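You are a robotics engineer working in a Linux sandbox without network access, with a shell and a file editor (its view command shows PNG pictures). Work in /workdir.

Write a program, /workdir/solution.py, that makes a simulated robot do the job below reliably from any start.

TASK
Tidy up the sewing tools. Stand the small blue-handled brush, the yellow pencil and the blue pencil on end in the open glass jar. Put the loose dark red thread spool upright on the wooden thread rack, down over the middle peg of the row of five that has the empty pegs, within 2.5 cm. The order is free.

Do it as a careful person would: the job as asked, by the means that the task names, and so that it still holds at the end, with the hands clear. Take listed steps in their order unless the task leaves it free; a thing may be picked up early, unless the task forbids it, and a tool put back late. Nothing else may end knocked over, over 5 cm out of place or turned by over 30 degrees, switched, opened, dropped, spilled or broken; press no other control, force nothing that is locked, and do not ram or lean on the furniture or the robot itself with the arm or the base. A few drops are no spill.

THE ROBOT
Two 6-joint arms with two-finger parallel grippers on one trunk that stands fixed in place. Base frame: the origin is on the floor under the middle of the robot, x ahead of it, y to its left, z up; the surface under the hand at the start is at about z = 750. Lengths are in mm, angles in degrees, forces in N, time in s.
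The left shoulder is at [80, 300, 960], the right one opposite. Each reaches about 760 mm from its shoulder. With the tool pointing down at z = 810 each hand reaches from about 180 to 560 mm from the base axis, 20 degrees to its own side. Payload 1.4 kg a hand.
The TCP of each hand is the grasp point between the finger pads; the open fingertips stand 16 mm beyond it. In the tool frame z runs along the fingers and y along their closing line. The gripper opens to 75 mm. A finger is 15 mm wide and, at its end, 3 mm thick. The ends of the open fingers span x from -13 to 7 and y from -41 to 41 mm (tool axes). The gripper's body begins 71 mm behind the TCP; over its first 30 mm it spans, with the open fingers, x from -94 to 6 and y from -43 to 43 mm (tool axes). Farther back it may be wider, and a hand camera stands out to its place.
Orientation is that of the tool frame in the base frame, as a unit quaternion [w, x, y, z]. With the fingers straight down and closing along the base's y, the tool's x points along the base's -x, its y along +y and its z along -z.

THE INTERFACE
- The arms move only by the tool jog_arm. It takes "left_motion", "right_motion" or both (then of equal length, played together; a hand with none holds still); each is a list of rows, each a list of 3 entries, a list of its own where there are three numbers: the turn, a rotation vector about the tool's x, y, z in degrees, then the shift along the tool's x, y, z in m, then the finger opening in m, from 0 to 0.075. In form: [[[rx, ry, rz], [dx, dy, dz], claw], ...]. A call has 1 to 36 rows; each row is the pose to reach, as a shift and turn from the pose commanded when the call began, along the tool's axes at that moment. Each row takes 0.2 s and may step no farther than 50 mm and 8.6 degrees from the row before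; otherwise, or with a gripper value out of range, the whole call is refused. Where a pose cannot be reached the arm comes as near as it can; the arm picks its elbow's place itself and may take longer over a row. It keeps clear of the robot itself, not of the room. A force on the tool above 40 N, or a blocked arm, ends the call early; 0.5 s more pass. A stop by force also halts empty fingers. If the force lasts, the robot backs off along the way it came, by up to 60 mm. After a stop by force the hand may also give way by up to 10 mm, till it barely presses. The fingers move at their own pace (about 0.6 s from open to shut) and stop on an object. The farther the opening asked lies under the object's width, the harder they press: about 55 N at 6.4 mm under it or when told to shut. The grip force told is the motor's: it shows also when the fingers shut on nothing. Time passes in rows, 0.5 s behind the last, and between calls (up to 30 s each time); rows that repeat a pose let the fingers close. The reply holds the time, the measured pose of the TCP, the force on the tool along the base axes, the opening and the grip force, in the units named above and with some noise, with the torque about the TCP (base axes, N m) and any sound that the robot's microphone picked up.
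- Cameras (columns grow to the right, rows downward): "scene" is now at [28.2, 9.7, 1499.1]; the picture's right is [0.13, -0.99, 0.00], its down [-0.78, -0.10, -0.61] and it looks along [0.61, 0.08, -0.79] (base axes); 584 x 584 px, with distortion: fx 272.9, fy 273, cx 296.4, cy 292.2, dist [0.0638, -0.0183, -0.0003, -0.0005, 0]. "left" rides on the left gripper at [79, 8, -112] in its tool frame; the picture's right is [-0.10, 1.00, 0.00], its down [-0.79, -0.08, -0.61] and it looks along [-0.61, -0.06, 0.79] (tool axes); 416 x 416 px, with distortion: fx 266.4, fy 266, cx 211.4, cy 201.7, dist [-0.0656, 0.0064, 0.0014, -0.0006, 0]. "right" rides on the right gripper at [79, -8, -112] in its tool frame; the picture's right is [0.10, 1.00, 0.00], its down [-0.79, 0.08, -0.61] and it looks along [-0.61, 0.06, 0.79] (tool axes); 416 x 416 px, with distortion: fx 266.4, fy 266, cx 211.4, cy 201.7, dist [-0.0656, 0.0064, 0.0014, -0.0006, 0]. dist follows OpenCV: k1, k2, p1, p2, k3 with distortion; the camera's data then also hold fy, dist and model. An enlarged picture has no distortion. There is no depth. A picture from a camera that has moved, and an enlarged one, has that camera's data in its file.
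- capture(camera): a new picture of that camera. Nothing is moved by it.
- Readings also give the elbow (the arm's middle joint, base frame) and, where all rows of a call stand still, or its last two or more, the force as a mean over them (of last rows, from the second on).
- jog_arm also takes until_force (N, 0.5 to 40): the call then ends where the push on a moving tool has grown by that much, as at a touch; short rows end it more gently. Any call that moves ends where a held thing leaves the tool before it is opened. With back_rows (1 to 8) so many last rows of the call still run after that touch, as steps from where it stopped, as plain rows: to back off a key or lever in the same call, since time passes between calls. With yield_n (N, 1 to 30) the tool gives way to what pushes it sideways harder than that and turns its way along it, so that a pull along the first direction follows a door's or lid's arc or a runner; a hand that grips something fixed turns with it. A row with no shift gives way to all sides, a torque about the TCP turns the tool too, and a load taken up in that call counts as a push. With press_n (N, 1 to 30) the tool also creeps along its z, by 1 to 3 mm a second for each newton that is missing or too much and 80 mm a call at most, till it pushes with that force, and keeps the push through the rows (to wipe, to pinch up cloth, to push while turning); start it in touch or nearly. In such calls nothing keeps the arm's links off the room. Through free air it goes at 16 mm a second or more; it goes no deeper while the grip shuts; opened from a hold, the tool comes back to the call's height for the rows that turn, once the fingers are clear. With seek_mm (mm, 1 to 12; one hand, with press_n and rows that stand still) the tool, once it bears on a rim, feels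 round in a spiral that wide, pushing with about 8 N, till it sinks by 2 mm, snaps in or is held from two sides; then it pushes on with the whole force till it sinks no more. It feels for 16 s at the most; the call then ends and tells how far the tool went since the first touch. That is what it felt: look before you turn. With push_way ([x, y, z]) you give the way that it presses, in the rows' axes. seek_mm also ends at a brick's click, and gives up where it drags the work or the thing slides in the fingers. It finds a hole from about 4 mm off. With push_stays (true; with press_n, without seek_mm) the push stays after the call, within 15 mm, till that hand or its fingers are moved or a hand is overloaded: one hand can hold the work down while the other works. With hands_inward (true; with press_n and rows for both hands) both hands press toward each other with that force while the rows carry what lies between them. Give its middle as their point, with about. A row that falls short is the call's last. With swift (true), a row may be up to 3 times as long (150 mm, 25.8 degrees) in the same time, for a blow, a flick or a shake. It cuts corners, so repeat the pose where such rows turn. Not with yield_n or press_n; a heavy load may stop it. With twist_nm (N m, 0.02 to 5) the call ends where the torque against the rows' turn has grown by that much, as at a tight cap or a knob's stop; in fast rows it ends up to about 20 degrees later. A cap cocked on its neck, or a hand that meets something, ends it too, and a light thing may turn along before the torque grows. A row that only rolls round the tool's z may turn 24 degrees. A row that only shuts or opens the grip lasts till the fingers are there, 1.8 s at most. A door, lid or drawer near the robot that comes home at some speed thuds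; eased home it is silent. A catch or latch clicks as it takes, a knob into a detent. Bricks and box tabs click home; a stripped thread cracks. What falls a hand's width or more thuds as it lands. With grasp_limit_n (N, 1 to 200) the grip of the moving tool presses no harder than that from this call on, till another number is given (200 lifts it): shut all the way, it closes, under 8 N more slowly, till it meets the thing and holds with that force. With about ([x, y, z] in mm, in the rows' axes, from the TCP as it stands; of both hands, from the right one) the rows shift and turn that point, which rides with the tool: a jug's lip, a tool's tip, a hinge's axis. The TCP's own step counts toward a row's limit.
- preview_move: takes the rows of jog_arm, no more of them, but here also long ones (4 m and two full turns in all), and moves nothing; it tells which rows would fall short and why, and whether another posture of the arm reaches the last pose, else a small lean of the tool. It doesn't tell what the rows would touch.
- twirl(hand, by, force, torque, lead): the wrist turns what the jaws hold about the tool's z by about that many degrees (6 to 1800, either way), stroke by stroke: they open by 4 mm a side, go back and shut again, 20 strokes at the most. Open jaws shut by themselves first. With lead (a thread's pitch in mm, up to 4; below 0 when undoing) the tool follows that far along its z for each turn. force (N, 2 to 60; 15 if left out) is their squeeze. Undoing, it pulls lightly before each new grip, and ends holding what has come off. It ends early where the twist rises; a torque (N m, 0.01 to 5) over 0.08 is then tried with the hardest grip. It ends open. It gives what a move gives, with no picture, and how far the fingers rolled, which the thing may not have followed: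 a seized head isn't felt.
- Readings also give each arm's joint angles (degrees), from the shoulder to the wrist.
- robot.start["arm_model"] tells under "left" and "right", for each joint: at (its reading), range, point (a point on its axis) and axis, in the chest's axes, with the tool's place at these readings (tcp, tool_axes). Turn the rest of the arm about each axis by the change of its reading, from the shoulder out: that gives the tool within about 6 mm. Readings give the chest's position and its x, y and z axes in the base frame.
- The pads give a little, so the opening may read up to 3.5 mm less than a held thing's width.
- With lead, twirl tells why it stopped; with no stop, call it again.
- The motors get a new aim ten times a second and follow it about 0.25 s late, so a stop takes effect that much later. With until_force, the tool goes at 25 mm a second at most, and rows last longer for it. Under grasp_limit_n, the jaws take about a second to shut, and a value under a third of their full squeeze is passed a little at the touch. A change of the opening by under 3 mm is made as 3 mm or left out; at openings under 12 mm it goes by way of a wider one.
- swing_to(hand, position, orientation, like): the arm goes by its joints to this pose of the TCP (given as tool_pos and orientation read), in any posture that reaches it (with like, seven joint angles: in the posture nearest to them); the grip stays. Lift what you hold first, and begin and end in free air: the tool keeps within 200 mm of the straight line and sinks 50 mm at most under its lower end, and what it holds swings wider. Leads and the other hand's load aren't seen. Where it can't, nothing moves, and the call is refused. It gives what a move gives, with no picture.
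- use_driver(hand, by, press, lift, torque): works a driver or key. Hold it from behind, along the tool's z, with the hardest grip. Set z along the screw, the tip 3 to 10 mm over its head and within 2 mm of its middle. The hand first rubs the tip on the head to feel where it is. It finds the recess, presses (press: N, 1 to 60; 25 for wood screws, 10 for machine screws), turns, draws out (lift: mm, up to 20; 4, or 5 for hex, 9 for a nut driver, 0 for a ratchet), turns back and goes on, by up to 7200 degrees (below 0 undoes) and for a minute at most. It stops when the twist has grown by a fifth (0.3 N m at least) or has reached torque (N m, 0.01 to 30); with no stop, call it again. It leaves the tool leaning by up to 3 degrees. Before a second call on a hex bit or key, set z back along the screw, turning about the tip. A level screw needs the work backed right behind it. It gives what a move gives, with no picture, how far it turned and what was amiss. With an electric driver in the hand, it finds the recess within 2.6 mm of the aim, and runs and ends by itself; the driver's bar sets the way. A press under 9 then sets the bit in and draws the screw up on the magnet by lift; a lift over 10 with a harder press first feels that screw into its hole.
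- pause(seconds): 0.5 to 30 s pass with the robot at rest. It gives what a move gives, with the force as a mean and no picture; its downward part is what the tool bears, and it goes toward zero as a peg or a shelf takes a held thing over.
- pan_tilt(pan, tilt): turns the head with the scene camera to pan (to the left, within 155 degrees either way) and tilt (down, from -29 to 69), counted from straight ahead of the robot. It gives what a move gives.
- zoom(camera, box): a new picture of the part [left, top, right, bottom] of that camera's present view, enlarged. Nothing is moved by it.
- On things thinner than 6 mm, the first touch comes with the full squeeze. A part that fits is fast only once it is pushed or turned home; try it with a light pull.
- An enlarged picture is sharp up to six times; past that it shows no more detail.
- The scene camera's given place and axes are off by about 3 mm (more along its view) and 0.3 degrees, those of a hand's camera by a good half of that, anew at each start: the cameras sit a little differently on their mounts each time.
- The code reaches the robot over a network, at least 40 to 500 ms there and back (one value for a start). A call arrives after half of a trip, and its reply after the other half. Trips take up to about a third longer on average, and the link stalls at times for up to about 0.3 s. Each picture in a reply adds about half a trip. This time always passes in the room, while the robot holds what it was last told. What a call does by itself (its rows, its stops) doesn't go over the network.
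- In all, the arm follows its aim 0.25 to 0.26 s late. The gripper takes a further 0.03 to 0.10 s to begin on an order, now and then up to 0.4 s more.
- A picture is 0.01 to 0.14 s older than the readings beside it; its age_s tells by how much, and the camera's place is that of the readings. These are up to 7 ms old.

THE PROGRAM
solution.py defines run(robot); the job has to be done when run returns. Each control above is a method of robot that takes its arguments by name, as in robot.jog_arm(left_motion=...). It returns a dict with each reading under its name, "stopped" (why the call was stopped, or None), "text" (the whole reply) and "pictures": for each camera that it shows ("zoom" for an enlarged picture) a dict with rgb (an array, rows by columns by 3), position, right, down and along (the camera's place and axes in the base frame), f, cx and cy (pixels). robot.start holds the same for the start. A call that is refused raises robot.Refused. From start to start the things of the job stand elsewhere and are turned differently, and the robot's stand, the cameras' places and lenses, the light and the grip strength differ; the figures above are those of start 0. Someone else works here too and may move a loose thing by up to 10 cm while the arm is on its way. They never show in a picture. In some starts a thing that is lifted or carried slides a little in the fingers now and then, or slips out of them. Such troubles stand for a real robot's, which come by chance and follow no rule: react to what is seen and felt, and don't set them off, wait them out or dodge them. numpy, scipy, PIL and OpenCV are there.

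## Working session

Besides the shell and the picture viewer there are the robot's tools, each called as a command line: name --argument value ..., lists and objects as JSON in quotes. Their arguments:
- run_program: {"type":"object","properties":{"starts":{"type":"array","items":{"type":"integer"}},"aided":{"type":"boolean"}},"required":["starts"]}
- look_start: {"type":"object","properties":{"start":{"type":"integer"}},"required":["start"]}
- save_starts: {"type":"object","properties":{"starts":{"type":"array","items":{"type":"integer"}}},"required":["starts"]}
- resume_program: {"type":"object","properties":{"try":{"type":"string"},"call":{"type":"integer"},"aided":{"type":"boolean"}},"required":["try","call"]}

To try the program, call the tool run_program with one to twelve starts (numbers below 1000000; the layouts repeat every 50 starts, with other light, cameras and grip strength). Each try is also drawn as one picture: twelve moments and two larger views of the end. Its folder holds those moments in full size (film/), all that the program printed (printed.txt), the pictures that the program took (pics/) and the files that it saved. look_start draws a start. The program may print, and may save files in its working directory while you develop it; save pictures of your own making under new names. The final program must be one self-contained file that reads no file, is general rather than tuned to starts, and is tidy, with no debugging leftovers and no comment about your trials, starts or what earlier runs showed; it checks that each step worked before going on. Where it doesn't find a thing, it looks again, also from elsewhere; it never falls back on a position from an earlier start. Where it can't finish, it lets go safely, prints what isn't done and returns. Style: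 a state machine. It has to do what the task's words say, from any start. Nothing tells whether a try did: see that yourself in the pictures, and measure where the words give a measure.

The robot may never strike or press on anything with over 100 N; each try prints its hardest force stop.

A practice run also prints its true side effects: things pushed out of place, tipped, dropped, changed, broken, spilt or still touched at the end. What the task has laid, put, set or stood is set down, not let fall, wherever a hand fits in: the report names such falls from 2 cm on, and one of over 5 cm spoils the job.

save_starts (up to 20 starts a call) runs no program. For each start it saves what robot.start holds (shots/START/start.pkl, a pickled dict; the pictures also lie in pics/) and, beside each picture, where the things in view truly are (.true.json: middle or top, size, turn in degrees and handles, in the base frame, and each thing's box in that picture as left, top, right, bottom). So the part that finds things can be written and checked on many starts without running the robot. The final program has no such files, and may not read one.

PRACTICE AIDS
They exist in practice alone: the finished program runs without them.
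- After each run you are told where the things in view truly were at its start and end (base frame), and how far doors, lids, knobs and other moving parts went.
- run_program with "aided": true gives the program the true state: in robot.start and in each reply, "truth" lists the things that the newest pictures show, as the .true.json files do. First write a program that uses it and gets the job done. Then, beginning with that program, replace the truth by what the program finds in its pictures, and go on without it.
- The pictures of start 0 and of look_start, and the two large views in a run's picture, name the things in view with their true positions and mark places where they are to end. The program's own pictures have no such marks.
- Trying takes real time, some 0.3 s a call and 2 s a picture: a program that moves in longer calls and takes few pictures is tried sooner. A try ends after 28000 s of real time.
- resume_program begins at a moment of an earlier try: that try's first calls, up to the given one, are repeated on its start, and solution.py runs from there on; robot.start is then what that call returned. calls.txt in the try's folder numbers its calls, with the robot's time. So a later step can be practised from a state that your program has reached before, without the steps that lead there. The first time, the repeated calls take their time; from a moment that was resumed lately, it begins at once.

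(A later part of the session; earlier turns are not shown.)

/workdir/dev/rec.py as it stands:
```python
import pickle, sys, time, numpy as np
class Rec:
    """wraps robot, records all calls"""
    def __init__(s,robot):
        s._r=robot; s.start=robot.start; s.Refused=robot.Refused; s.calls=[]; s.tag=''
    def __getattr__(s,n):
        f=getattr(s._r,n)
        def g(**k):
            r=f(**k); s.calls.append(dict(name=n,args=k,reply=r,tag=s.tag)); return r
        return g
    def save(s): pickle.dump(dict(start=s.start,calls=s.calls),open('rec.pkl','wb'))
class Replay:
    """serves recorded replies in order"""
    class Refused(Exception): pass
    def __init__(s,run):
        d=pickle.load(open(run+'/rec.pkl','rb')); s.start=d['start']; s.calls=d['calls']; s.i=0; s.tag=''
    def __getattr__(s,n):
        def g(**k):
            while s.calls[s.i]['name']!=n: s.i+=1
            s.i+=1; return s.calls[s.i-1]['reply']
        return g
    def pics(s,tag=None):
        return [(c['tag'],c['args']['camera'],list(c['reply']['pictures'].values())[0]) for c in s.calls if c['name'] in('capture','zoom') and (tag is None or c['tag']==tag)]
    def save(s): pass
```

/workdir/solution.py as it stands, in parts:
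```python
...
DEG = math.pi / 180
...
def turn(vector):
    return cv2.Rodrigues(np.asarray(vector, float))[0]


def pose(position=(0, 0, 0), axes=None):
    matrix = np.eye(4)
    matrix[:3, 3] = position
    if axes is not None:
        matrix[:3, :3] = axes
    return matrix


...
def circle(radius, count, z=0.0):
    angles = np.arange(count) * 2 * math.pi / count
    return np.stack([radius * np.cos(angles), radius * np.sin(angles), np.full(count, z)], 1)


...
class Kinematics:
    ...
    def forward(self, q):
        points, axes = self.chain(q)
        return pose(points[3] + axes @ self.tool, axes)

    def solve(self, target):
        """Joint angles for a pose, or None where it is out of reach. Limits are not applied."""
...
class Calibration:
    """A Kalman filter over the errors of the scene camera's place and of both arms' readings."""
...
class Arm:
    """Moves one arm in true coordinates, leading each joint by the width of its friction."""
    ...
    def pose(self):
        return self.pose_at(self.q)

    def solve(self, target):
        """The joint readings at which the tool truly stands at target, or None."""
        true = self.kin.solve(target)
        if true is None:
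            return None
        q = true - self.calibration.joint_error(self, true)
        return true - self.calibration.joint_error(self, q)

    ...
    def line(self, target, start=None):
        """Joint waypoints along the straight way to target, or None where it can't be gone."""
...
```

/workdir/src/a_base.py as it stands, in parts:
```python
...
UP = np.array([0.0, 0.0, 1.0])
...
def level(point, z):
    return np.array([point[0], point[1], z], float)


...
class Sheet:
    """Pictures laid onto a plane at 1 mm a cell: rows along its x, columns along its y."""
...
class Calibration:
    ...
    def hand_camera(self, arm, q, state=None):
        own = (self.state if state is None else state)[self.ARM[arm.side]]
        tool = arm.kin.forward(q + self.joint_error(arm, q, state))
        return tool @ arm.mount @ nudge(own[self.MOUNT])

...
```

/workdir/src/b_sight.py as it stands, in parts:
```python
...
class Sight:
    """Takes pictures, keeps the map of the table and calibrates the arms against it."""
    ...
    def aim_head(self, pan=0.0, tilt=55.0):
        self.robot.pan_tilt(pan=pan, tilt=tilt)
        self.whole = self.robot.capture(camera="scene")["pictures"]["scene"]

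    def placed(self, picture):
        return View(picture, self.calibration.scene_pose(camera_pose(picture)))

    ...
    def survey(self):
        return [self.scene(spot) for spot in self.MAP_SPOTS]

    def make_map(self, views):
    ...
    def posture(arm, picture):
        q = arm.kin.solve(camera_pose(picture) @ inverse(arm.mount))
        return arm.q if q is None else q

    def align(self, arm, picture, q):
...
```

run_program --starts '[1,4,5,8,16,29]'

```text
start 1: the program ran to its end; ended at 177 s after 102 calls; force stops 0; side effects: none; picture: runs/008_start1/film.png
truly, at the start (base frame, mm): lint brush middle [364.0, -58.0, 753.0], turned -34.0 degrees; button jar middle [658.0, -227.0, 796.0], turned 140.0 degrees; pencil middle [531.0, -91.0, 754.0], turned 71.0 degrees; pencil middle [546.0, -291.0, 754.0], turned 90.0 degrees; thread spool middle [500.0, 260.0, 778.0], turned 90.0 degrees; free thread peg top [498.0, 120.0, 762.0], turned -90.0 degrees; thread spool middle [420.0, 500.0, 778.0], turned 90.0 degrees; thread spool middle [542.0, 200.0, 790.0], turned 129.0 degrees; thread spool middle [542.0, 160.0, 790.0], turned 46.0 degrees; thread spool middle [542.0, 120.0, 790.0], turned -161.0 degrees; thread spool middle [498.0, 40.0, 790.0], turned -61.0 degrees; thread stand middle [520.0, 120.0, 773.0], turned -90.0 degrees; thread spool middle [542.0, 80.0, 790.0], turned -27.0 degrees; thread spool middle [420.0, 600.0, 778.0], turned 90.0 degrees; thread spool middle [542.0, 40.0, 790.0], turned -136.0 degrees; bobbin middle [618.0, 135.0, 760.0], turned 90.0 degrees
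truly, at the end (base frame, mm): lint brush middle [364.0, -58.0, 753.0], turned -34.0 degrees; button jar middle [658.0, -227.0, 796.0], turned 140.0 degrees; pencil middle [531.0, -91.0, 754.0], turned 71.0 degrees; pencil middle [546.0, -291.0, 754.0], turned 90.0 degrees; thread spool middle [500.0, 260.0, 778.0], turned 90.0 degrees; free thread peg top [498.0, 120.0, 762.0], turned -90.0 degrees; thread spool middle [420.0, 500.0, 778.0], turned 90.0 degrees; thread spool middle [420.0, 600.0, 778.0], turned 90.0 degrees; monitor power button middle [365.0, -745.0, 888.0], slid to -0.0 (shut 0.0, open 2.0); monitor middle [535.0, -780.0, 962.0], turned 90.0 degrees
truly, parts that move: bobbin box lid turns from 0 (shut) to 120 (open) degrees: -0 at the start, -0 to -0 on the way, -0 at the end; monitor power button slides from 0 (shut) to 2 (open) mm: -0 at the start, -0 to -0 on the way, -0 at the end

start 4: the program ran to its end; ended at 176 s after 109 calls; force stops 0; side effects: none; picture: runs/008_start4/film.png
truly, at the start (base frame, mm): lint brush middle [348.0, -83.0, 753.0], turned -76.0 degrees; button jar middle [588.0, -206.0, 796.0], turned -12.0 degrees; pencil middle [451.0, -161.0, 754.0], turned 103.0 degrees; pencil middle [489.0, -335.0, 754.0], turned 119.0 degrees; thread spool middle [500.0, 260.0, 778.0], turned 90.0 degrees; free thread peg top [498.0, 120.0, 762.0], turned -90.0 degrees; thread spool middle [420.0, 500.0, 778.0], turned 90.0 degrees; thread spool middle [542.0, 200.0, 790.0], turned 129.0 degrees; thread spool middle [542.0, 160.0, 790.0], turned 46.0 degrees; thread spool middle [542.0, 120.0, 790.0], turned -161.0 degrees; thread spool middle [498.0, 40.0, 790.0], turned -61.0 degrees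; thread stand middle [520.0, 120.0, 773.0], turned -90.0 degrees; thread spool middle [542.0, 80.0, 790.0], turned -27.0 degrees; thread spool middle [420.0, 600.0, 778.0], turned 90.0 degrees; thread spool middle [542.0, 40.0, 790.0], turned -136.0 degrees; button middle [578.0, -197.0, 756.0], turned -19.0 degrees
truly, at the end (base frame, mm): lint brush middle [348.0, -83.0, 753.0], turned -76.0 degrees; button jar middle [588.0, -206.0, 796.0], turned -12.0 degrees; pencil middle [451.0, -161.0, 754.0], turned 103.0 degrees; pencil middle [489.0, -335.0, 754.0], turned 119.0 degrees; thread spool middle [562.0, 285.0, 778.0], turned 91.0 degrees; free thread peg top [498.0, 120.0, 762.0], turned -90.0 degrees; thread spool middle [420.0, 500.0, 778.0], turned 90.0 degrees; thread spool middle [420.0, 600.0, 778.0], turned 90.0 degrees; monitor power button middle [365.0, -745.0, 888.0], slid to -0.0 (shut 0.0, open 2.0); monitor middle [535.0, -780.0, 962.0], turned 90.0 degrees
truly, parts that move: bobbin box lid turns from 0 (shut) to 120 (open) degrees: -0 at the start, -0 to -0 on the way, -0 at the end; monitor power button slides from 0 (shut) to 2 (open) mm: -0 at the start, -0 to -0 on the way, -0 at the end

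start 5: the program ran to its end; ended at 177 s after 99 calls; force stops 0; side effects: none; picture: runs/008_start5/film.png
truly, at the start (base frame, mm): lint brush middle [471.0, -95.0, 753.0], turned 52.0 degrees; button jar middle [657.0, -250.0, 796.0], turned -39.0 degrees; pencil middle [395.0, -139.0, 754.0], turned 82.0 degrees; pencil middle [457.0, -308.0, 754.0], turned 78.0 degrees; thread spool middle [500.0, 210.0, 778.0], turned 90.0 degrees; free thread peg top [498.0, 70.0, 762.0], turned -90.0 degrees; thread spool middle [420.0, 450.0, 778.0], turned 90.0 degrees; thread spool middle [498.0, -10.0, 790.0], turned -61.0 degrees; thread spool middle [542.0, 150.0, 790.0], turned 129.0 degrees; thread spool middle [420.0, 550.0, 778.0], turned 90.0 degrees; thread spool middle [542.0, 110.0, 790.0], turned 46.0 degrees; thread spool middle [542.0, -10.0, 790.0], turned -136.0 degrees; thread spool middle [542.0, 70.0, 790.0], turned -161.0 degrees; thread spool middle [542.0, 30.0, 790.0], turned -27.0 degrees; thread stand middle [520.0, 70.0, 773.0], turned -90.0 degrees
truly, at the end (base frame, mm): lint brush middle [471.0, -95.0, 753.0], turned 52.0 degrees; button jar middle [657.0, -250.0, 796.0], turned -39.0 degrees; pencil middle [395.0, -139.0, 754.0], turned 82.0 degrees; pencil middle [457.0, -308.0, 754.0], turned 78.0 degrees; thread spool middle [500.0, 210.0, 778.0], turned 90.0 degrees; free thread peg top [498.0, 70.0, 762.0], turned -90.0 degrees; thread spool middle [420.0, 450.0, 778.0], turned 90.0 degrees; thread spool middle [420.0, 550.0, 778.0], turned 90.0 degrees
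truly, parts that move: hem gauge slider slides from 0 (shut) to 100 (open) mm: 0 at the start, 0 to 0 on the way, 0 at the end; bobbin box lid turns from 0 (shut) to 120 (open) degrees: -0 at the start, -0 to -0 on the way, -0 at the end

start 8: the program ran to its end; ended at 172 s after 101 calls; force stops 0; side effects: none; picture: runs/008_start8/film.png
truly, at the start (base frame, mm): lint brush middle [416.0, -163.0, 753.0], turned -37.0 degrees; button jar middle [541.0, -202.0, 796.0], turned 171.0 degrees; pencil middle [383.0, -14.0, 754.0], turned 101.0 degrees; pencil middle [537.0, -287.0, 754.0], turned 9.0 degrees; thread spool middle [500.0, 310.0, 778.0], turned 90.0 degrees; free thread peg top [498.0, 170.0, 762.0], turned -90.0 degrees; thread spool middle [542.0, 250.0, 790.0], turned 129.0 degrees; thread spool middle [542.0, 210.0, 790.0], turned 46.0 degrees; button middle [528.0, -207.0, 756.0], turned 168.0 degrees; thread spool middle [542.0, 170.0, 790.0], turned -161.0 degrees; button middle [552.0, -211.0, 756.0], turned 165.0 degrees; thread stand middle [520.0, 170.0, 773.0], turned -90.0 degrees; thread spool middle [542.0, 130.0, 790.0], turned -27.0 degrees; thread spool middle [498.0, 90.0, 790.0], turned -61.0 degrees; thread spool middle [420.0, 550.0, 778.0], turned 90.0 degrees; thread spool middle [542.0, 90.0, 790.0], turned -136.0 degrees
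truly, at the end (base frame, mm): lint brush middle [416.0, -163.0, 753.0], turned -37.0 degrees; button jar middle [541.0, -202.0, 796.0], turned 171.0 degrees; pencil middle [383.0, -14.0, 754.0], turned 101.0 degrees; pencil middle [537.0, -287.0, 754.0], turned 9.0 degrees; thread spool middle [500.0, 310.0, 778.0], turned 90.0 degrees; free thread peg top [498.0, 170.0, 762.0], turned -90.0 degrees; monitor power button middle [365.0, -695.0, 888.0], slid to -0.0 (shut 0.0, open 2.0); thread spool middle [420.0, 550.0, 778.0], turned 90.0 degrees; thread spool middle [420.0, 650.0, 778.0], turned 90.0 degrees; monitor middle [535.0, -730.0, 962.0], turned 90.0 degrees; thread spool middle [542.0, 250.0, 790.0], turned 129.0 degrees
truly, parts that move: handwheel turns from 0 (shut) to 360 (open) degrees: 0 at the start, 0 to 0 on the way, 0 at the end; remote button two slides from 0 (shut) to 2 (open) mm: -0 at the start, -0 to -0 on the way, -0 at the end; remote next button slides from 0 (shut) to 2 (open) mm: -0 at the start, -0 to -0 on the way, -0 at the end; bobbin box lid turns from 0 (shut) to 120 (open) degrees: -0 at the start, -0 to -0 on the way, -0 at the end; remote button one slides from 0 (shut) to 2 (open) mm: -0 at the start, -0 to -0 on the way, -0 at the end; remote back button slides from 0 (shut) to 2 (open) mm: -0 at the start, -0 to -0 on the way, -0 at the end; monitor power button slides from 0 (shut) to 2 (open) mm: -0 at the start, -0 to -0 on the way, -0 at the end

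start 16: the program ran to its end; ended at 201 s after 110 calls; force stops 0; side effects: none; picture: runs/008_start16/film.png
truly, at the start (base frame, mm): lint brush middle [493.0, -148.0, 753.0], turned -121.0 degrees; button jar middle [650.0, -210.0, 796.0], turned 17.0 degrees; pencil middle [459.0, -61.0, 754.0], turned 2.0 degrees; pencil middle [540.0, -346.0, 754.0], turned -49.0 degrees; thread spool middle [500.0, 260.0, 778.0], turned 90.0 degrees; free thread peg top [498.0, 120.0, 762.0], turned -90.0 degrees; monitor power button middle [365.0, -745.0, 888.0], slid to -0.0 (shut 0.0, open 2.0); thread spool middle [420.0, 500.0, 778.0], turned 90.0 degrees; thread spool middle [542.0, 200.0, 790.0], turned 129.0 degrees; thread spool middle [542.0, 160.0, 790.0], turned 46.0 degrees; thread spool middle [542.0, 120.0, 790.0], turned -161.0 degrees; thread stand middle [520.0, 120.0, 773.0], turned -90.0 degrees; thread spool middle [542.0, 80.0, 790.0], turned -27.0 degrees; thread spool middle [498.0, 40.0, 790.0], turned -61.0 degrees; thread spool middle [420.0, 600.0, 778.0], turned 90.0 degrees; monitor middle [535.0, -780.0, 962.0], turned 90.0 degrees
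truly, at the end (base frame, mm): lint brush middle [493.0, -148.0, 753.0], turned -121.0 degrees; button jar middle [650.0, -210.0, 796.0], turned 17.0 degrees; pencil middle [459.0, -61.0, 754.0], turned 2.0 degrees; pencil middle [540.0, -346.0, 754.0], turned -49.0 degrees; thread spool middle [500.0, 260.0, 778.0], turned 90.0 degrees; free thread peg top [498.0, 120.0, 762.0], turned -90.0 degrees; thread spool middle [420.0, 500.0, 778.0], turned 90.0 degrees; thread spool middle [420.0, 600.0, 778.0], turned 90.0 degrees; monitor middle [535.0, -780.0, 962.0], turned 90.0 degrees
truly, parts that move: monitor power button slides from 0 (shut) to 2 (open) mm: -0 at the start, -0 to -0 on the way, -0 at the end; bobbin box lid turns from 0 (shut) to 120 (open) degrees: -0 at the start, -0 to -0 on the way, -0 at the end

start 29: the program ran to its end; ended at 200 s after 108 calls; force stops 0; side effects: none; picture: runs/008_start29/film.png
truly, at the start (base frame, mm): lint brush middle [345.0, -105.0, 753.0], turned 20.0 degrees; button jar middle [551.0, -182.0, 796.0], turned 9.0 degrees; pencil middle [363.0, 105.0, 754.0], turned 99.0 degrees; pencil middle [454.0, -322.0, 754.0], turned 169.0 degrees; thread spool middle [450.0, 310.0, 778.0], turned 90.0 degrees; free thread peg top [448.0, 170.0, 762.0], turned -90.0 degrees; thread spool middle [448.0, 90.0, 790.0], turned -61.0 degrees; thread spool middle [492.0, 130.0, 790.0], turned -27.0 degrees; thread spool middle [492.0, 90.0, 790.0], turned -136.0 degrees; thread spool middle [492.0, 170.0, 790.0], turned -161.0 degrees; thread spool middle [492.0, 210.0, 790.0], turned 46.0 degrees; thread stand middle [470.0, 170.0, 773.0], turned -90.0 degrees; thread spool middle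 [492.0, 250.0, 790.0], turned 129.0 degrees; button middle [538.0, -177.0, 756.0], turned 3.0 degrees; button middle [553.0, -196.0, 756.0], turned -47.0 degrees; bobbin middle [568.0, 125.0, 760.0], turned 90.0 degrees
truly, at the end (base frame, mm): lint brush middle [345.0, -105.0, 753.0], turned 20.0 degrees; button jar middle [551.0, -182.0, 796.0], turned 9.0 degrees; pencil middle [363.0, 105.0, 754.0], turned 99.0 degrees; pencil middle [454.0, -322.0, 754.0], turned 169.0 degrees; thread spool middle [450.0, 310.0, 778.0], turned 90.0 degrees; free thread peg top [448.0, 170.0, 762.0], turned -90.0 degrees; thread spool middle [370.0, 550.0, 778.0], turned 90.0 degrees; thread spool middle [370.0, 650.0, 778.0], turned 90.0 degrees; monitor middle [485.0, -730.0, 962.0], turned 90.0 degrees; thread spool middle [492.0, 250.0, 790.0], turned 129.0 degrees; remote button two middle [559.0, -484.0, 766.0], slid to -0.0 (shut 0.0, open 2.0); remote button one middle [573.0, -473.0, 766.0], slid to -0.0 (shut 0.0, open 2.0); remote control middle [575.0, -490.0, 759.0], turned -142.0 degrees; thread spool middle [492.0, 210.0, 790.0], turned 46.0 degrees; remote back button middle [584.0, -487.0, 766.0], slid to -0.0 (shut 0.0, open 2.0)
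truly, parts that move: remote button two slides from 0 (shut) to 2 (open) mm: -0 at the start, -0 to -0 on the way, -0 at the end; remote button one slides from 0 (shut) to 2 (open) mm: -0 at the start, -0 to -0 on the way, -0 at the end; remote next button slides from 0 (shut) to 2 (open) mm: -0 at the start, -0 to -0 on the way, -0 at the end; remote back button slides from 0 (shut) to 2 (open) mm: -0 at the start, -0 to -0 on the way, -0 at the end; bobbin box lid turns from 0 (shut) to 120 (open) degrees: -0 at the start, -0 to -0 on the way, -0 at the end; handwheel turns from 0 (shut) to 360 (open) degrees: 0 at the start, 0 to 0 on the way, 0 at the end
```

```bash
cd /workdir; cat runs/008_start1/out.txt | tr -s ' ' | cut -c1-130; for s in 4 5 8 16 29; do echo "-- $s"; awk '/^(left|right)/{printf "%s%s %s/%s ", substr($2,1,1),"",$4,$5} /off/{print ""; print}' runs/008_start$s/out.txt | tr -s ' '; grep -o "total.*deg" runs/008_start$s/out.txt | sed -n '1p;9p' | tr '\n' ' '; done
```

```text
left True miss 1.8 0.8 n5 update [-9.43 -4.54 -0.77] [-1.06 -2.44 5.69] total 8.6 mm 6.1 deg t1.9
left True miss 0.9 1.6 n5 update [1.87 0.59 1.13] [ 0.3 0.09 -0.04] total 11.5 mm 5.8 deg t1.5
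left True miss 1.1 0.3 n3 update [-1.18 0.42 -0.38] [ 0.16 -0.25 0.17] total 6.0 mm 6.5 deg t1.4
left True miss 1.5 0.7 n5 update [ 0.07 4.06 -0.94] [-0.44 -0.07 0.06] total 7.5 mm 6.1 deg t1.6
left True miss 0.9 1.3 n5 update [-0.15 -0.29 -0.01] [-0.02 -0.12 0.13] total 8.9 mm 6.4 deg t1.3
left True miss 1.8 0.3 n2 update [-0.07 -0.05 -0.31] [ 0.07 -0.05 -0.2 ] total 7.6 mm 6.3 deg t1.0
left True miss 1.2 1.9 n5 update [ 0.17 -0.49 -0.22] [0.06 0.04 0.21] total 8.7 mm 6.4 deg t1.5
 off [ 0.65 -0.34 -0.23 -1.79 1.33 -5.07] flex [0.03 0.07 0.6 0.54] mount [ 0.49 -0.76 0.69] [-0.09 -0.06 0.06] scene [-3.62 -1.12
right True miss 1.2 0.5 n5 update [-7.22 3.13 -7.34] [ 2.94 -2.91 -0.77] total 7.2 mm 3.8 deg t1.7
right True miss 1.8 0.5 n5 update [-2.67 0.92 2.18] [-0.11 -0.04 0.02] total 10.4 mm 4.2 deg t1.3
right True miss 1.1 0.3 n2 update [-1.49 -0.22 -0.49] [-0.22 -0.19 -0.16] total 5.9 mm 4.2 deg t1.6
right True miss 1.7 0.6 n5 update [ 2.02 -4.73 -0.91] [ 0.61 -0.2 -0.09] total 5.1 mm 3.3 deg t1.3
right True miss 1.2 0.9 n5 update [-0.83 1.71 0.73] [-0.03 -0.03 -0.22] total 6.7 mm 4.3 deg t1.4
right True miss 1.7 0.3 n1 update [ 0.47 -1.46 -1.48] [0.21 0.02 0.17] total 4.6 mm 3.2 deg t1.2
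right True miss 1.5 0.9 n5 update [0.07 1.42 0.79] [-0.03 0.16 -0.21] total 6.9 mm 4.5 deg t1.4
 off [ 1.3 -1.07 0.05 -1.83 3.22 0.35] flex [0.05 0.08 0.69 0.69] mount [-0.23 1.8 -3.15] [ 0.05 -0.08 -0.04] scene [-1.38 -5.25 -
-- 4
T 1.0/0.3 T 1.1/2.0 T 2.0/2.7 T 1.7/0.8 T 1.7/1.0 T 1.1/1.7 T 1.6/1.4 
 off [ 0.21 -0.95 0.28 -1.6 0.05 -1.58] flex [0.05 0.08 0.59 0.4 ] mount [ 0.55 1.32 -0.97] [-0.03 0.05 0.06] scene [ 0.53 -2.28 1.25] [0.05 0.16 0.02]
T 2.0/1.4 T 1.5/2.0 T 0.8/1.1 T 0.3/0.3 T 1.2/0.7 T 1.4/1.7 T 1.9/1.1 
 off [-0.11 -0.6 0.2 -0.32 1.22 2.64] flex [0.03 0.09 0.44 0.16] mount [ 0.53 -1.52 -1.19] [ 0.14 -0.16 -0.07] scene [-0.27 -1.18 1.88] [-0.11 0.38 0.32]
total 3.9 mm 2.3 deg total 4.1 mm 3.0 deg -- 5
T 1.5/0.6 T 1.3/1.4 T 0.3/0.3 T 1.1/1.2 T 0.9/0.3 T 0.7/0.5 T 0.8/0.9 
 off [ 0.93 -0.54 0.14 -1.91 2.43 -1.86] flex [0.03 0.08 0.51 0.36] mount [ 0.9 -0.52 1.76] [-0.04 -0. 0.02] scene [ 0.15 -1.13 -1.31] [ 0.14 -0.13 0.09]
T 1.2/1.6 T 0.5/0.6 T 1.1/1.4 T 1.6/1.2 T 1.2/0.3 F 1.5/0.4 T 1.2/1.3 
 off [-0.72 0.26 -0.77 1.13 -0.48 -3.64] flex [0.03 0.07 0.43 0.52] mount [ 0.14 -0.22 -0.92] [ 0.05 -0.02 -0.1 ] scene [ 1.12 0.84 -8.24] [0. 0.4 0.69]
total 6.7 mm 3.9 deg total 3.8 mm 3.5 deg -- 8
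T 2.4/1.5 T 1.1/1.0 T 1.1/0.3 T 1.5/1.7 T 1.5/3.8 T 1.2/0.1 T 1.5/0.3 
 off [-0.1 -0.53 0.19 0.07 0.2 1.33] flex [0.04 0.09 0.54 0.27] mount [-0.09 0.07 -0.62] [0.04 0.05 0.01] scene [ 0.7 3.47 -0.37] [-0.26 -0.13 -0.08]
T 1.4/1.1 T 1.2/1.2 T 1.3/0.3 T 1.2/2.2 T 0.7/0.1 T 1.3/0.8 T 0.9/1.2 
 off [-0.78 -0.2 0.18 0.57 -1.41 4.6 ] flex [0.03 0.1 0.34 0.17] mount [ 1.08 0.95 -0.01] [-0.16 -0.08 0.01] scene [-1.03 6.67 3.47] [-0.28 -0.03 0.25]
total 2.2 mm 1.5 deg total 7.1 mm 5.4 deg -- 16
T 2.0/0.9 T 0.5/0.2 T 1.2/0.2 T 0.9/1.3 T 1.2/2.0 T 1.1/1.7 T 2.2/0.7 
 off [ 0.03 -1.28 0.38 -3.37 -0.78 2.12] flex [0.04 0.08 0.61 0.43] mount [-1.87 -0.93 -0.94] [-0.12 -0. 0. ] scene [ 3.67 -5.41 4.8 ] [0.06 0.23 0.23]
T 1.4/1.1 T 1.5/1.0 T 1.0/2.0 T 1.8/0.9 T 1.9/1.4 T 1.0/2.0 T 0.8/1.9 
 off [-1.06 0.55 -1.16 1.93 1.17 0.78] flex [0.04 0.07 0.59 0.14] mount [0.61 1.46 0.44] [ 0.07 -0.02 -0.01] scene [ 2.94 -0.75 4.28] [-0.21 0.76 1.16]
total 10.4 mm 4.1 deg total 10.9 mm 2.6 deg -- 29
T 1.5/1.0 T 1.0/0.2 T 0.5/0.3 T 2.0/1.1 T 1.1/1.3 T 0.5/1.0 T 0.7/1.0 
 off [-0.63 -1.2 0.68 -1.56 -2.21 -0.76] flex [0.05 0.09 0.74 0.54] mount [ 0.65 -1.37 -0.84] [-0.1 -0.02 -0.02] scene [-0.33 -2.52 0.29] [-0.12 0.01 0.18]
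T 1.6/1.5 T 0.7/0.6 T 1.4/0.9 T 1.2/1.6 T 0.4/1.3 T 0.9/1.9 T 1.5/2.7 
 off [ 0.78 -1.11 0.86 -2.18 1.52 0.49] flex [0.03 0.1 0.39 0.25] mount [0. 1.74 0.71] [-0.02 -0.1 -0.07] scene [-0.11 -4.22 -0.42] [-0.19 -0.02 0.11]
total 4.8 mm 2.5 deg total 7.5 mm 2.6 deg 
```

```bash
cd /workdir; cp solution.py dev/sol_collect.py; cat > dev/fric.py <<'E'
import sys; sys.path.insert(0,'/workdir/dev')
from sol_collect import *
import matplotlib
E
python3 -c "import matplotlib" ; cat > dev/fric.py <<'E'
import sys; sys.path.insert(0,'/workdir/dev')
from sol_collect import *
rows=[]
for s in (1,4,5,8,16,29):
    R=Replay(f'/workdir/runs/008_start{s}'); cal=Calibration(); A={h:Arm(R,h,cal) for h in('left','right')}
    for c in R.calls:
        if c['name']!='jog_arm': continue
        h=[k for k in c['args']][0].split('_')[0]; a=A[h]; r=c['args'][h+'_motion']; q0=a.q; aim0=a.aim
        T=a.kin.forward(a.aim)@pose(np.array(r[-1][1])*1000,turn(np.radians(r[-1][0]))); a.aim=a.kin.solve(T); a.reply=c['reply']
        qr=np.radians(a.reply[h+'_joint angles'])[a.kin.JOINTS]
        rows.append((s,len(r),q0,aim0,a.aim,a.q,qr))
S=[r for r in rows if r[1]==2]
q0,a0,a1,q1,qr=[np.array([r[k] for r in S])/DEG for k in range(2,7)]
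print('ik vs joint reading std',(q1-qr).std(0))
W=300; im=np.full((2*W,3*W*1,3),255,np.uint8)
for j in range(6):
    ox,oy=(j%3)*W+W//2,(j//3)*W+W//2; k=90 if j==1 else 140
    cv2.line(im,(ox-W//2,oy),(ox+W//2,oy),(200,200,200)); cv2.line(im,(ox,oy-W//2),(ox,oy+W//2),(200,200,200))
    for t in np.arange(-1.5,1.6,.5):
        if abs(t*k)<W/2: cv2.circle(im,(int(ox+t*k),oy),2,(0,0,0)); cv2.circle(im,(ox,int(oy+t*k)),2,(0,0,0))
    for i in range(len(S)):
        x=a1[i,j]-q0[i,j]; y=q1[i,j]-q0[i,j]; rev=np.sign(a0[i,j]-q0[i,j])!=np.sign(x)
        if abs(x*k)<W/2: cv2.circle(im,(int(ox+x*k),int(oy-y*k)),1,(0,0,255) if rev else (255,0,0),-1)
cv2.imwrite('/workdir/m.png',im)
Lg=[r for r in rows if r[1]>2]
for s in (1,4,5,8,16,29):
    e=np.array([(r[4]-r[5])*np.sign(r[5]-r[2]) for r in Lg if r[0]==s])/DEG; print(s,np.median(e,0),e.std(0))
E
python3 dev/fric.py
```

```text
ik vs joint reading std [0.04 0.06 0.09 0.09 0.06 0.06]
1 [0.2  0.56 0.33 0.2  0.26 0.26] [0.1  0.33 0.23 0.24 0.21 0.19]
4 [0.21 0.56 0.34 0.22 0.24 0.22] [0.1  0.17 0.3  0.27 0.24 0.16]
5 [0.24 0.66 0.34 0.15 0.28 0.32] [0.1  0.13 0.24 0.22 0.24 0.16]
8 [0.23 0.66 0.38 0.25 0.23 0.3 ] [0.09 0.13 0.2  0.22 0.14 0.2 ]
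16 [0.21 0.61 0.39 0.34 0.17 0.22] [0.09 0.18 0.29 0.26 0.2  0.17]
29 [0.21 0.71 0.29 0.17 0.27 0.24] [0.11 0.22 0.25 0.23 0.16 0.22]Traceback (most recent call last):
  File "<string>", line 1, in <module>
    import matplotlib
ModuleNotFoundError: No module named 'matplotlib'
```

View /workdir/m.png

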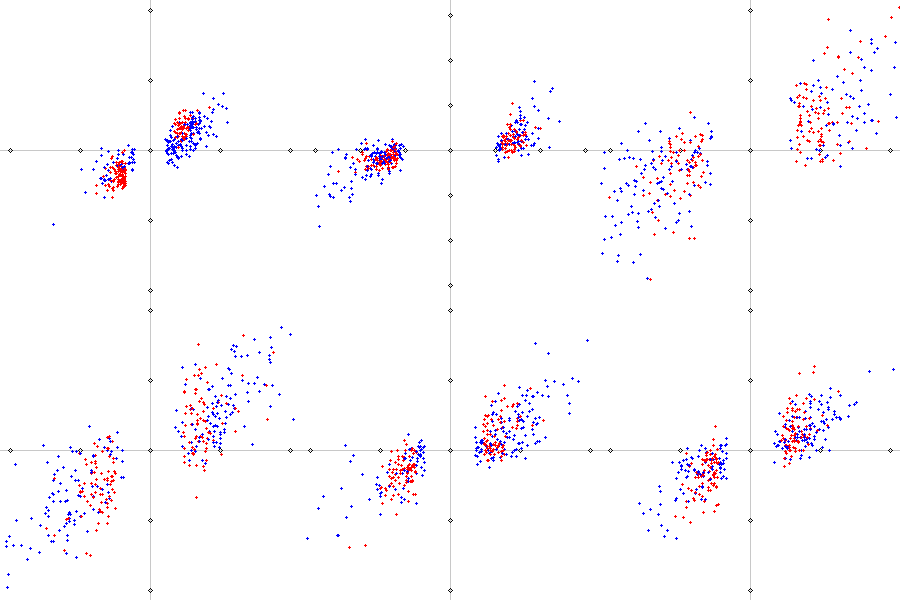

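```bash
cd /workdir; cat > dev/maps.py <<'E'
import sys; sys.path.insert(0,'/workdir/dev')
from sol_collect import *
ims=[]
for s in (1,4,5,8,16,29):
    R=Replay(f'/workdir/runs/008_start{s}'); cal=Calibration(); S=Sight(R,cal); S.aim_head(); S.make_map(S.survey())
    im=S.map.rgb[::-1,::-1,::-1].astype(np.uint8); ims.append(cv2.resize(im,None,fx=.62,fy=.62,interpolation=cv2.INTER_AREA)); print(s,S.wood)
cv2.imwrite('/workdir/m.png',np.vstack([np.hstack(ims[i:i+2]) for i in (0,2,4)]))
E
python3 dev/maps.py
```

```text
1 {'scene': array([4.68, 0.24, 0.25], dtype=float32)}
4 {'scene': array([4.57, 0.22, 0.24], dtype=float32)}
5 {'scene': array([4.87, 0.24, 0.25], dtype=float32)}
8 {'scene': array([4.65, 0.21, 0.23], dtype=float32)}
16 {'scene': array([4.57, 0.24, 0.28], dtype=float32)}
29 {'scene': array([4.67, 0.23, 0.28], dtype=float32)}
```

View /workdir/m.png

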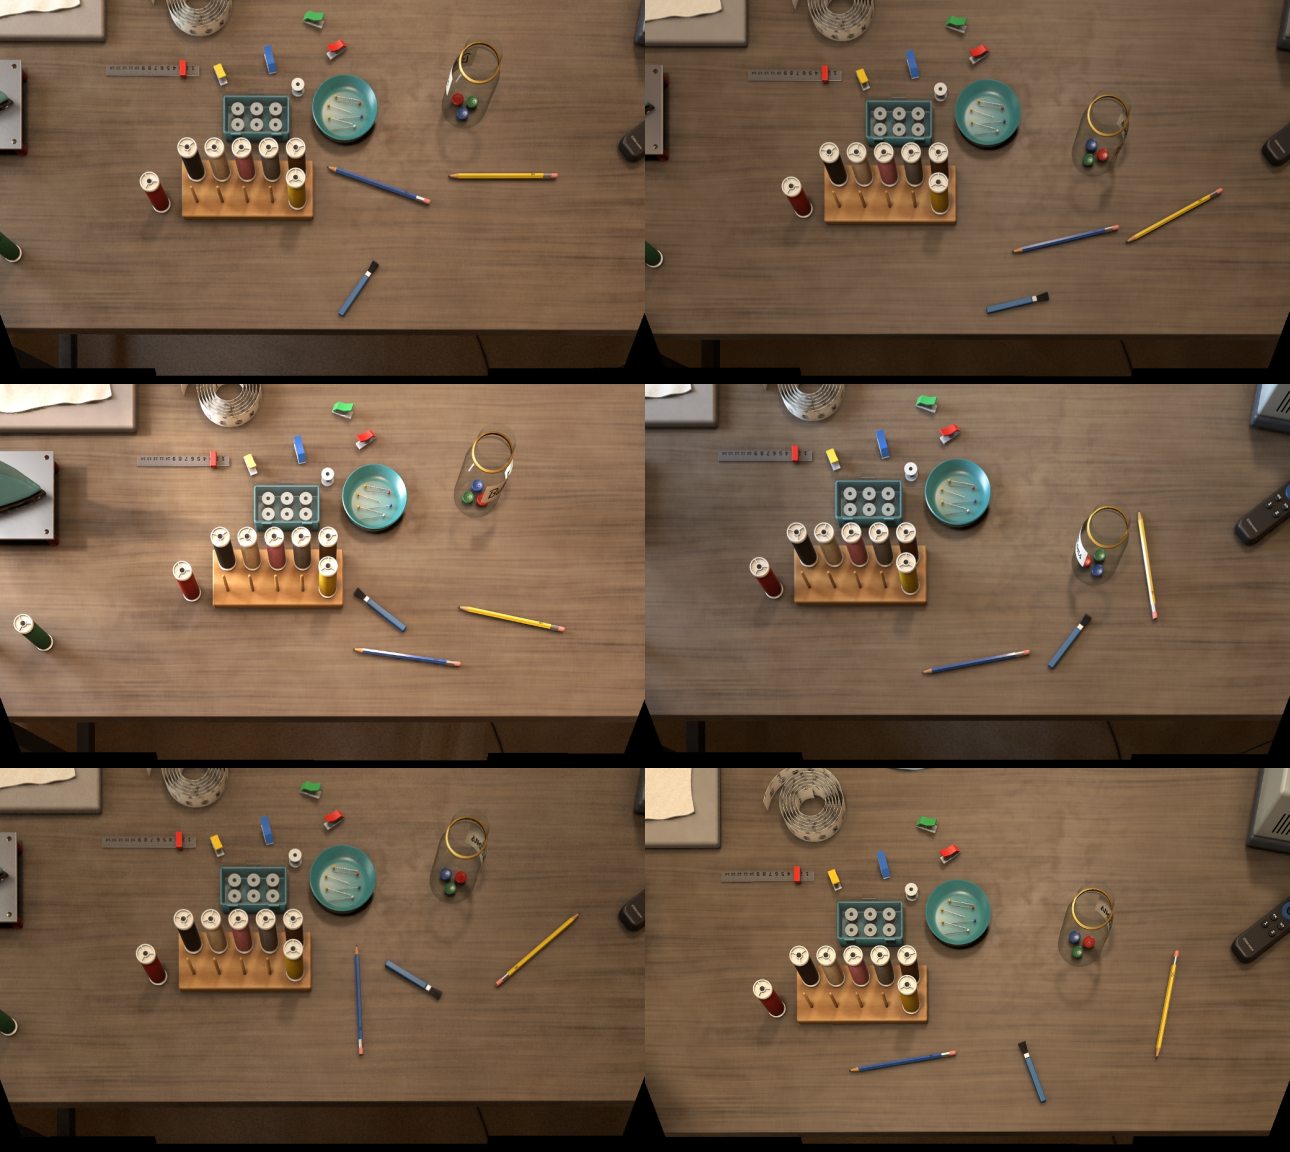

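```bash
cd /workdir; cat > dev/ev.py <<'E'
import json,numpy as np
def truth(s):
    th={}
    for c in ['scene','left','right']:
        for t in json.load(open(f'/workdir/shots/{s%50}/pics/000_{c}.true.json'))['things']:
            th[(t['name'],tuple(t.get('centre',t.get('top'))))]=t
    out={}
    for (n,c),t in th.items(): out.setdefault(n,[]).append(t)
    return out
E
cat > dev/strips.py <<'E'
import sys; sys.path.insert(0,'/workdir/dev')
from sol_collect import *
from ev import *
import io,contextlib,sol_collect
ims=[]; keep={}
for s in (1,4,5,8,16,29):
    R=Replay(f'/workdir/runs/008_start{s}'); cal=Calibration(); arms={h:Arm(R,h,cal) for h in('left','right')}; S=Sight(R,cal); S.aim_head(); V=S.survey(); S.make_map(V)
    H=[]
    for tag,cam,p in R.pics('cal'):
        q=S.posture(arms[cam],p); ok=S.align(arms[cam],p,q); H.append((cam,p,cal.hand_camera(arms[cam],q)))
    V=[S.placed(v.picture) for v in V]; keep[s]=dict(V=[(v.picture,v.pose) for v in V],H=H,wood=S.wood)
    T=truth(s); row=[]
    for t in sorted(T['pencil'],key=lambda t:-t['centre'][1])+T['lint brush']:
        a=t['yaw']*DEG; P=pose(level(t['centre'],755),turn(UP*a)); sh=Sheet(V,P,(-100,100),(-16,16))
        row.append(cv2.resize(sh.rgb.transpose(1,0,2),None,fx=2.2,fy=2.2,interpolation=cv2.INTER_CUBIC))
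    ims.append(np.hstack(row))
pickle.dump(keep,open('/workdir/dev/views.pkl','wb'))
M=np.clip(np.vstack(ims),0,255).astype(np.uint8)[...,::-1].copy()
for k in range(3):
    for t in range(-90,91,10): cv2.line(M,(int(k*440+(t+100.5)*2.2),0),(int(k*440+(t+100.5)*2.2),8 if t else 420),(0,255,0))
for i in range(6): cv2.line(M,(0,i*70+36),(15,i*70+36),(0,255,0))
cv2.imwrite('/workdir/m.png',M)
E
python3 dev/strips.py
```

```text
(no output)
```

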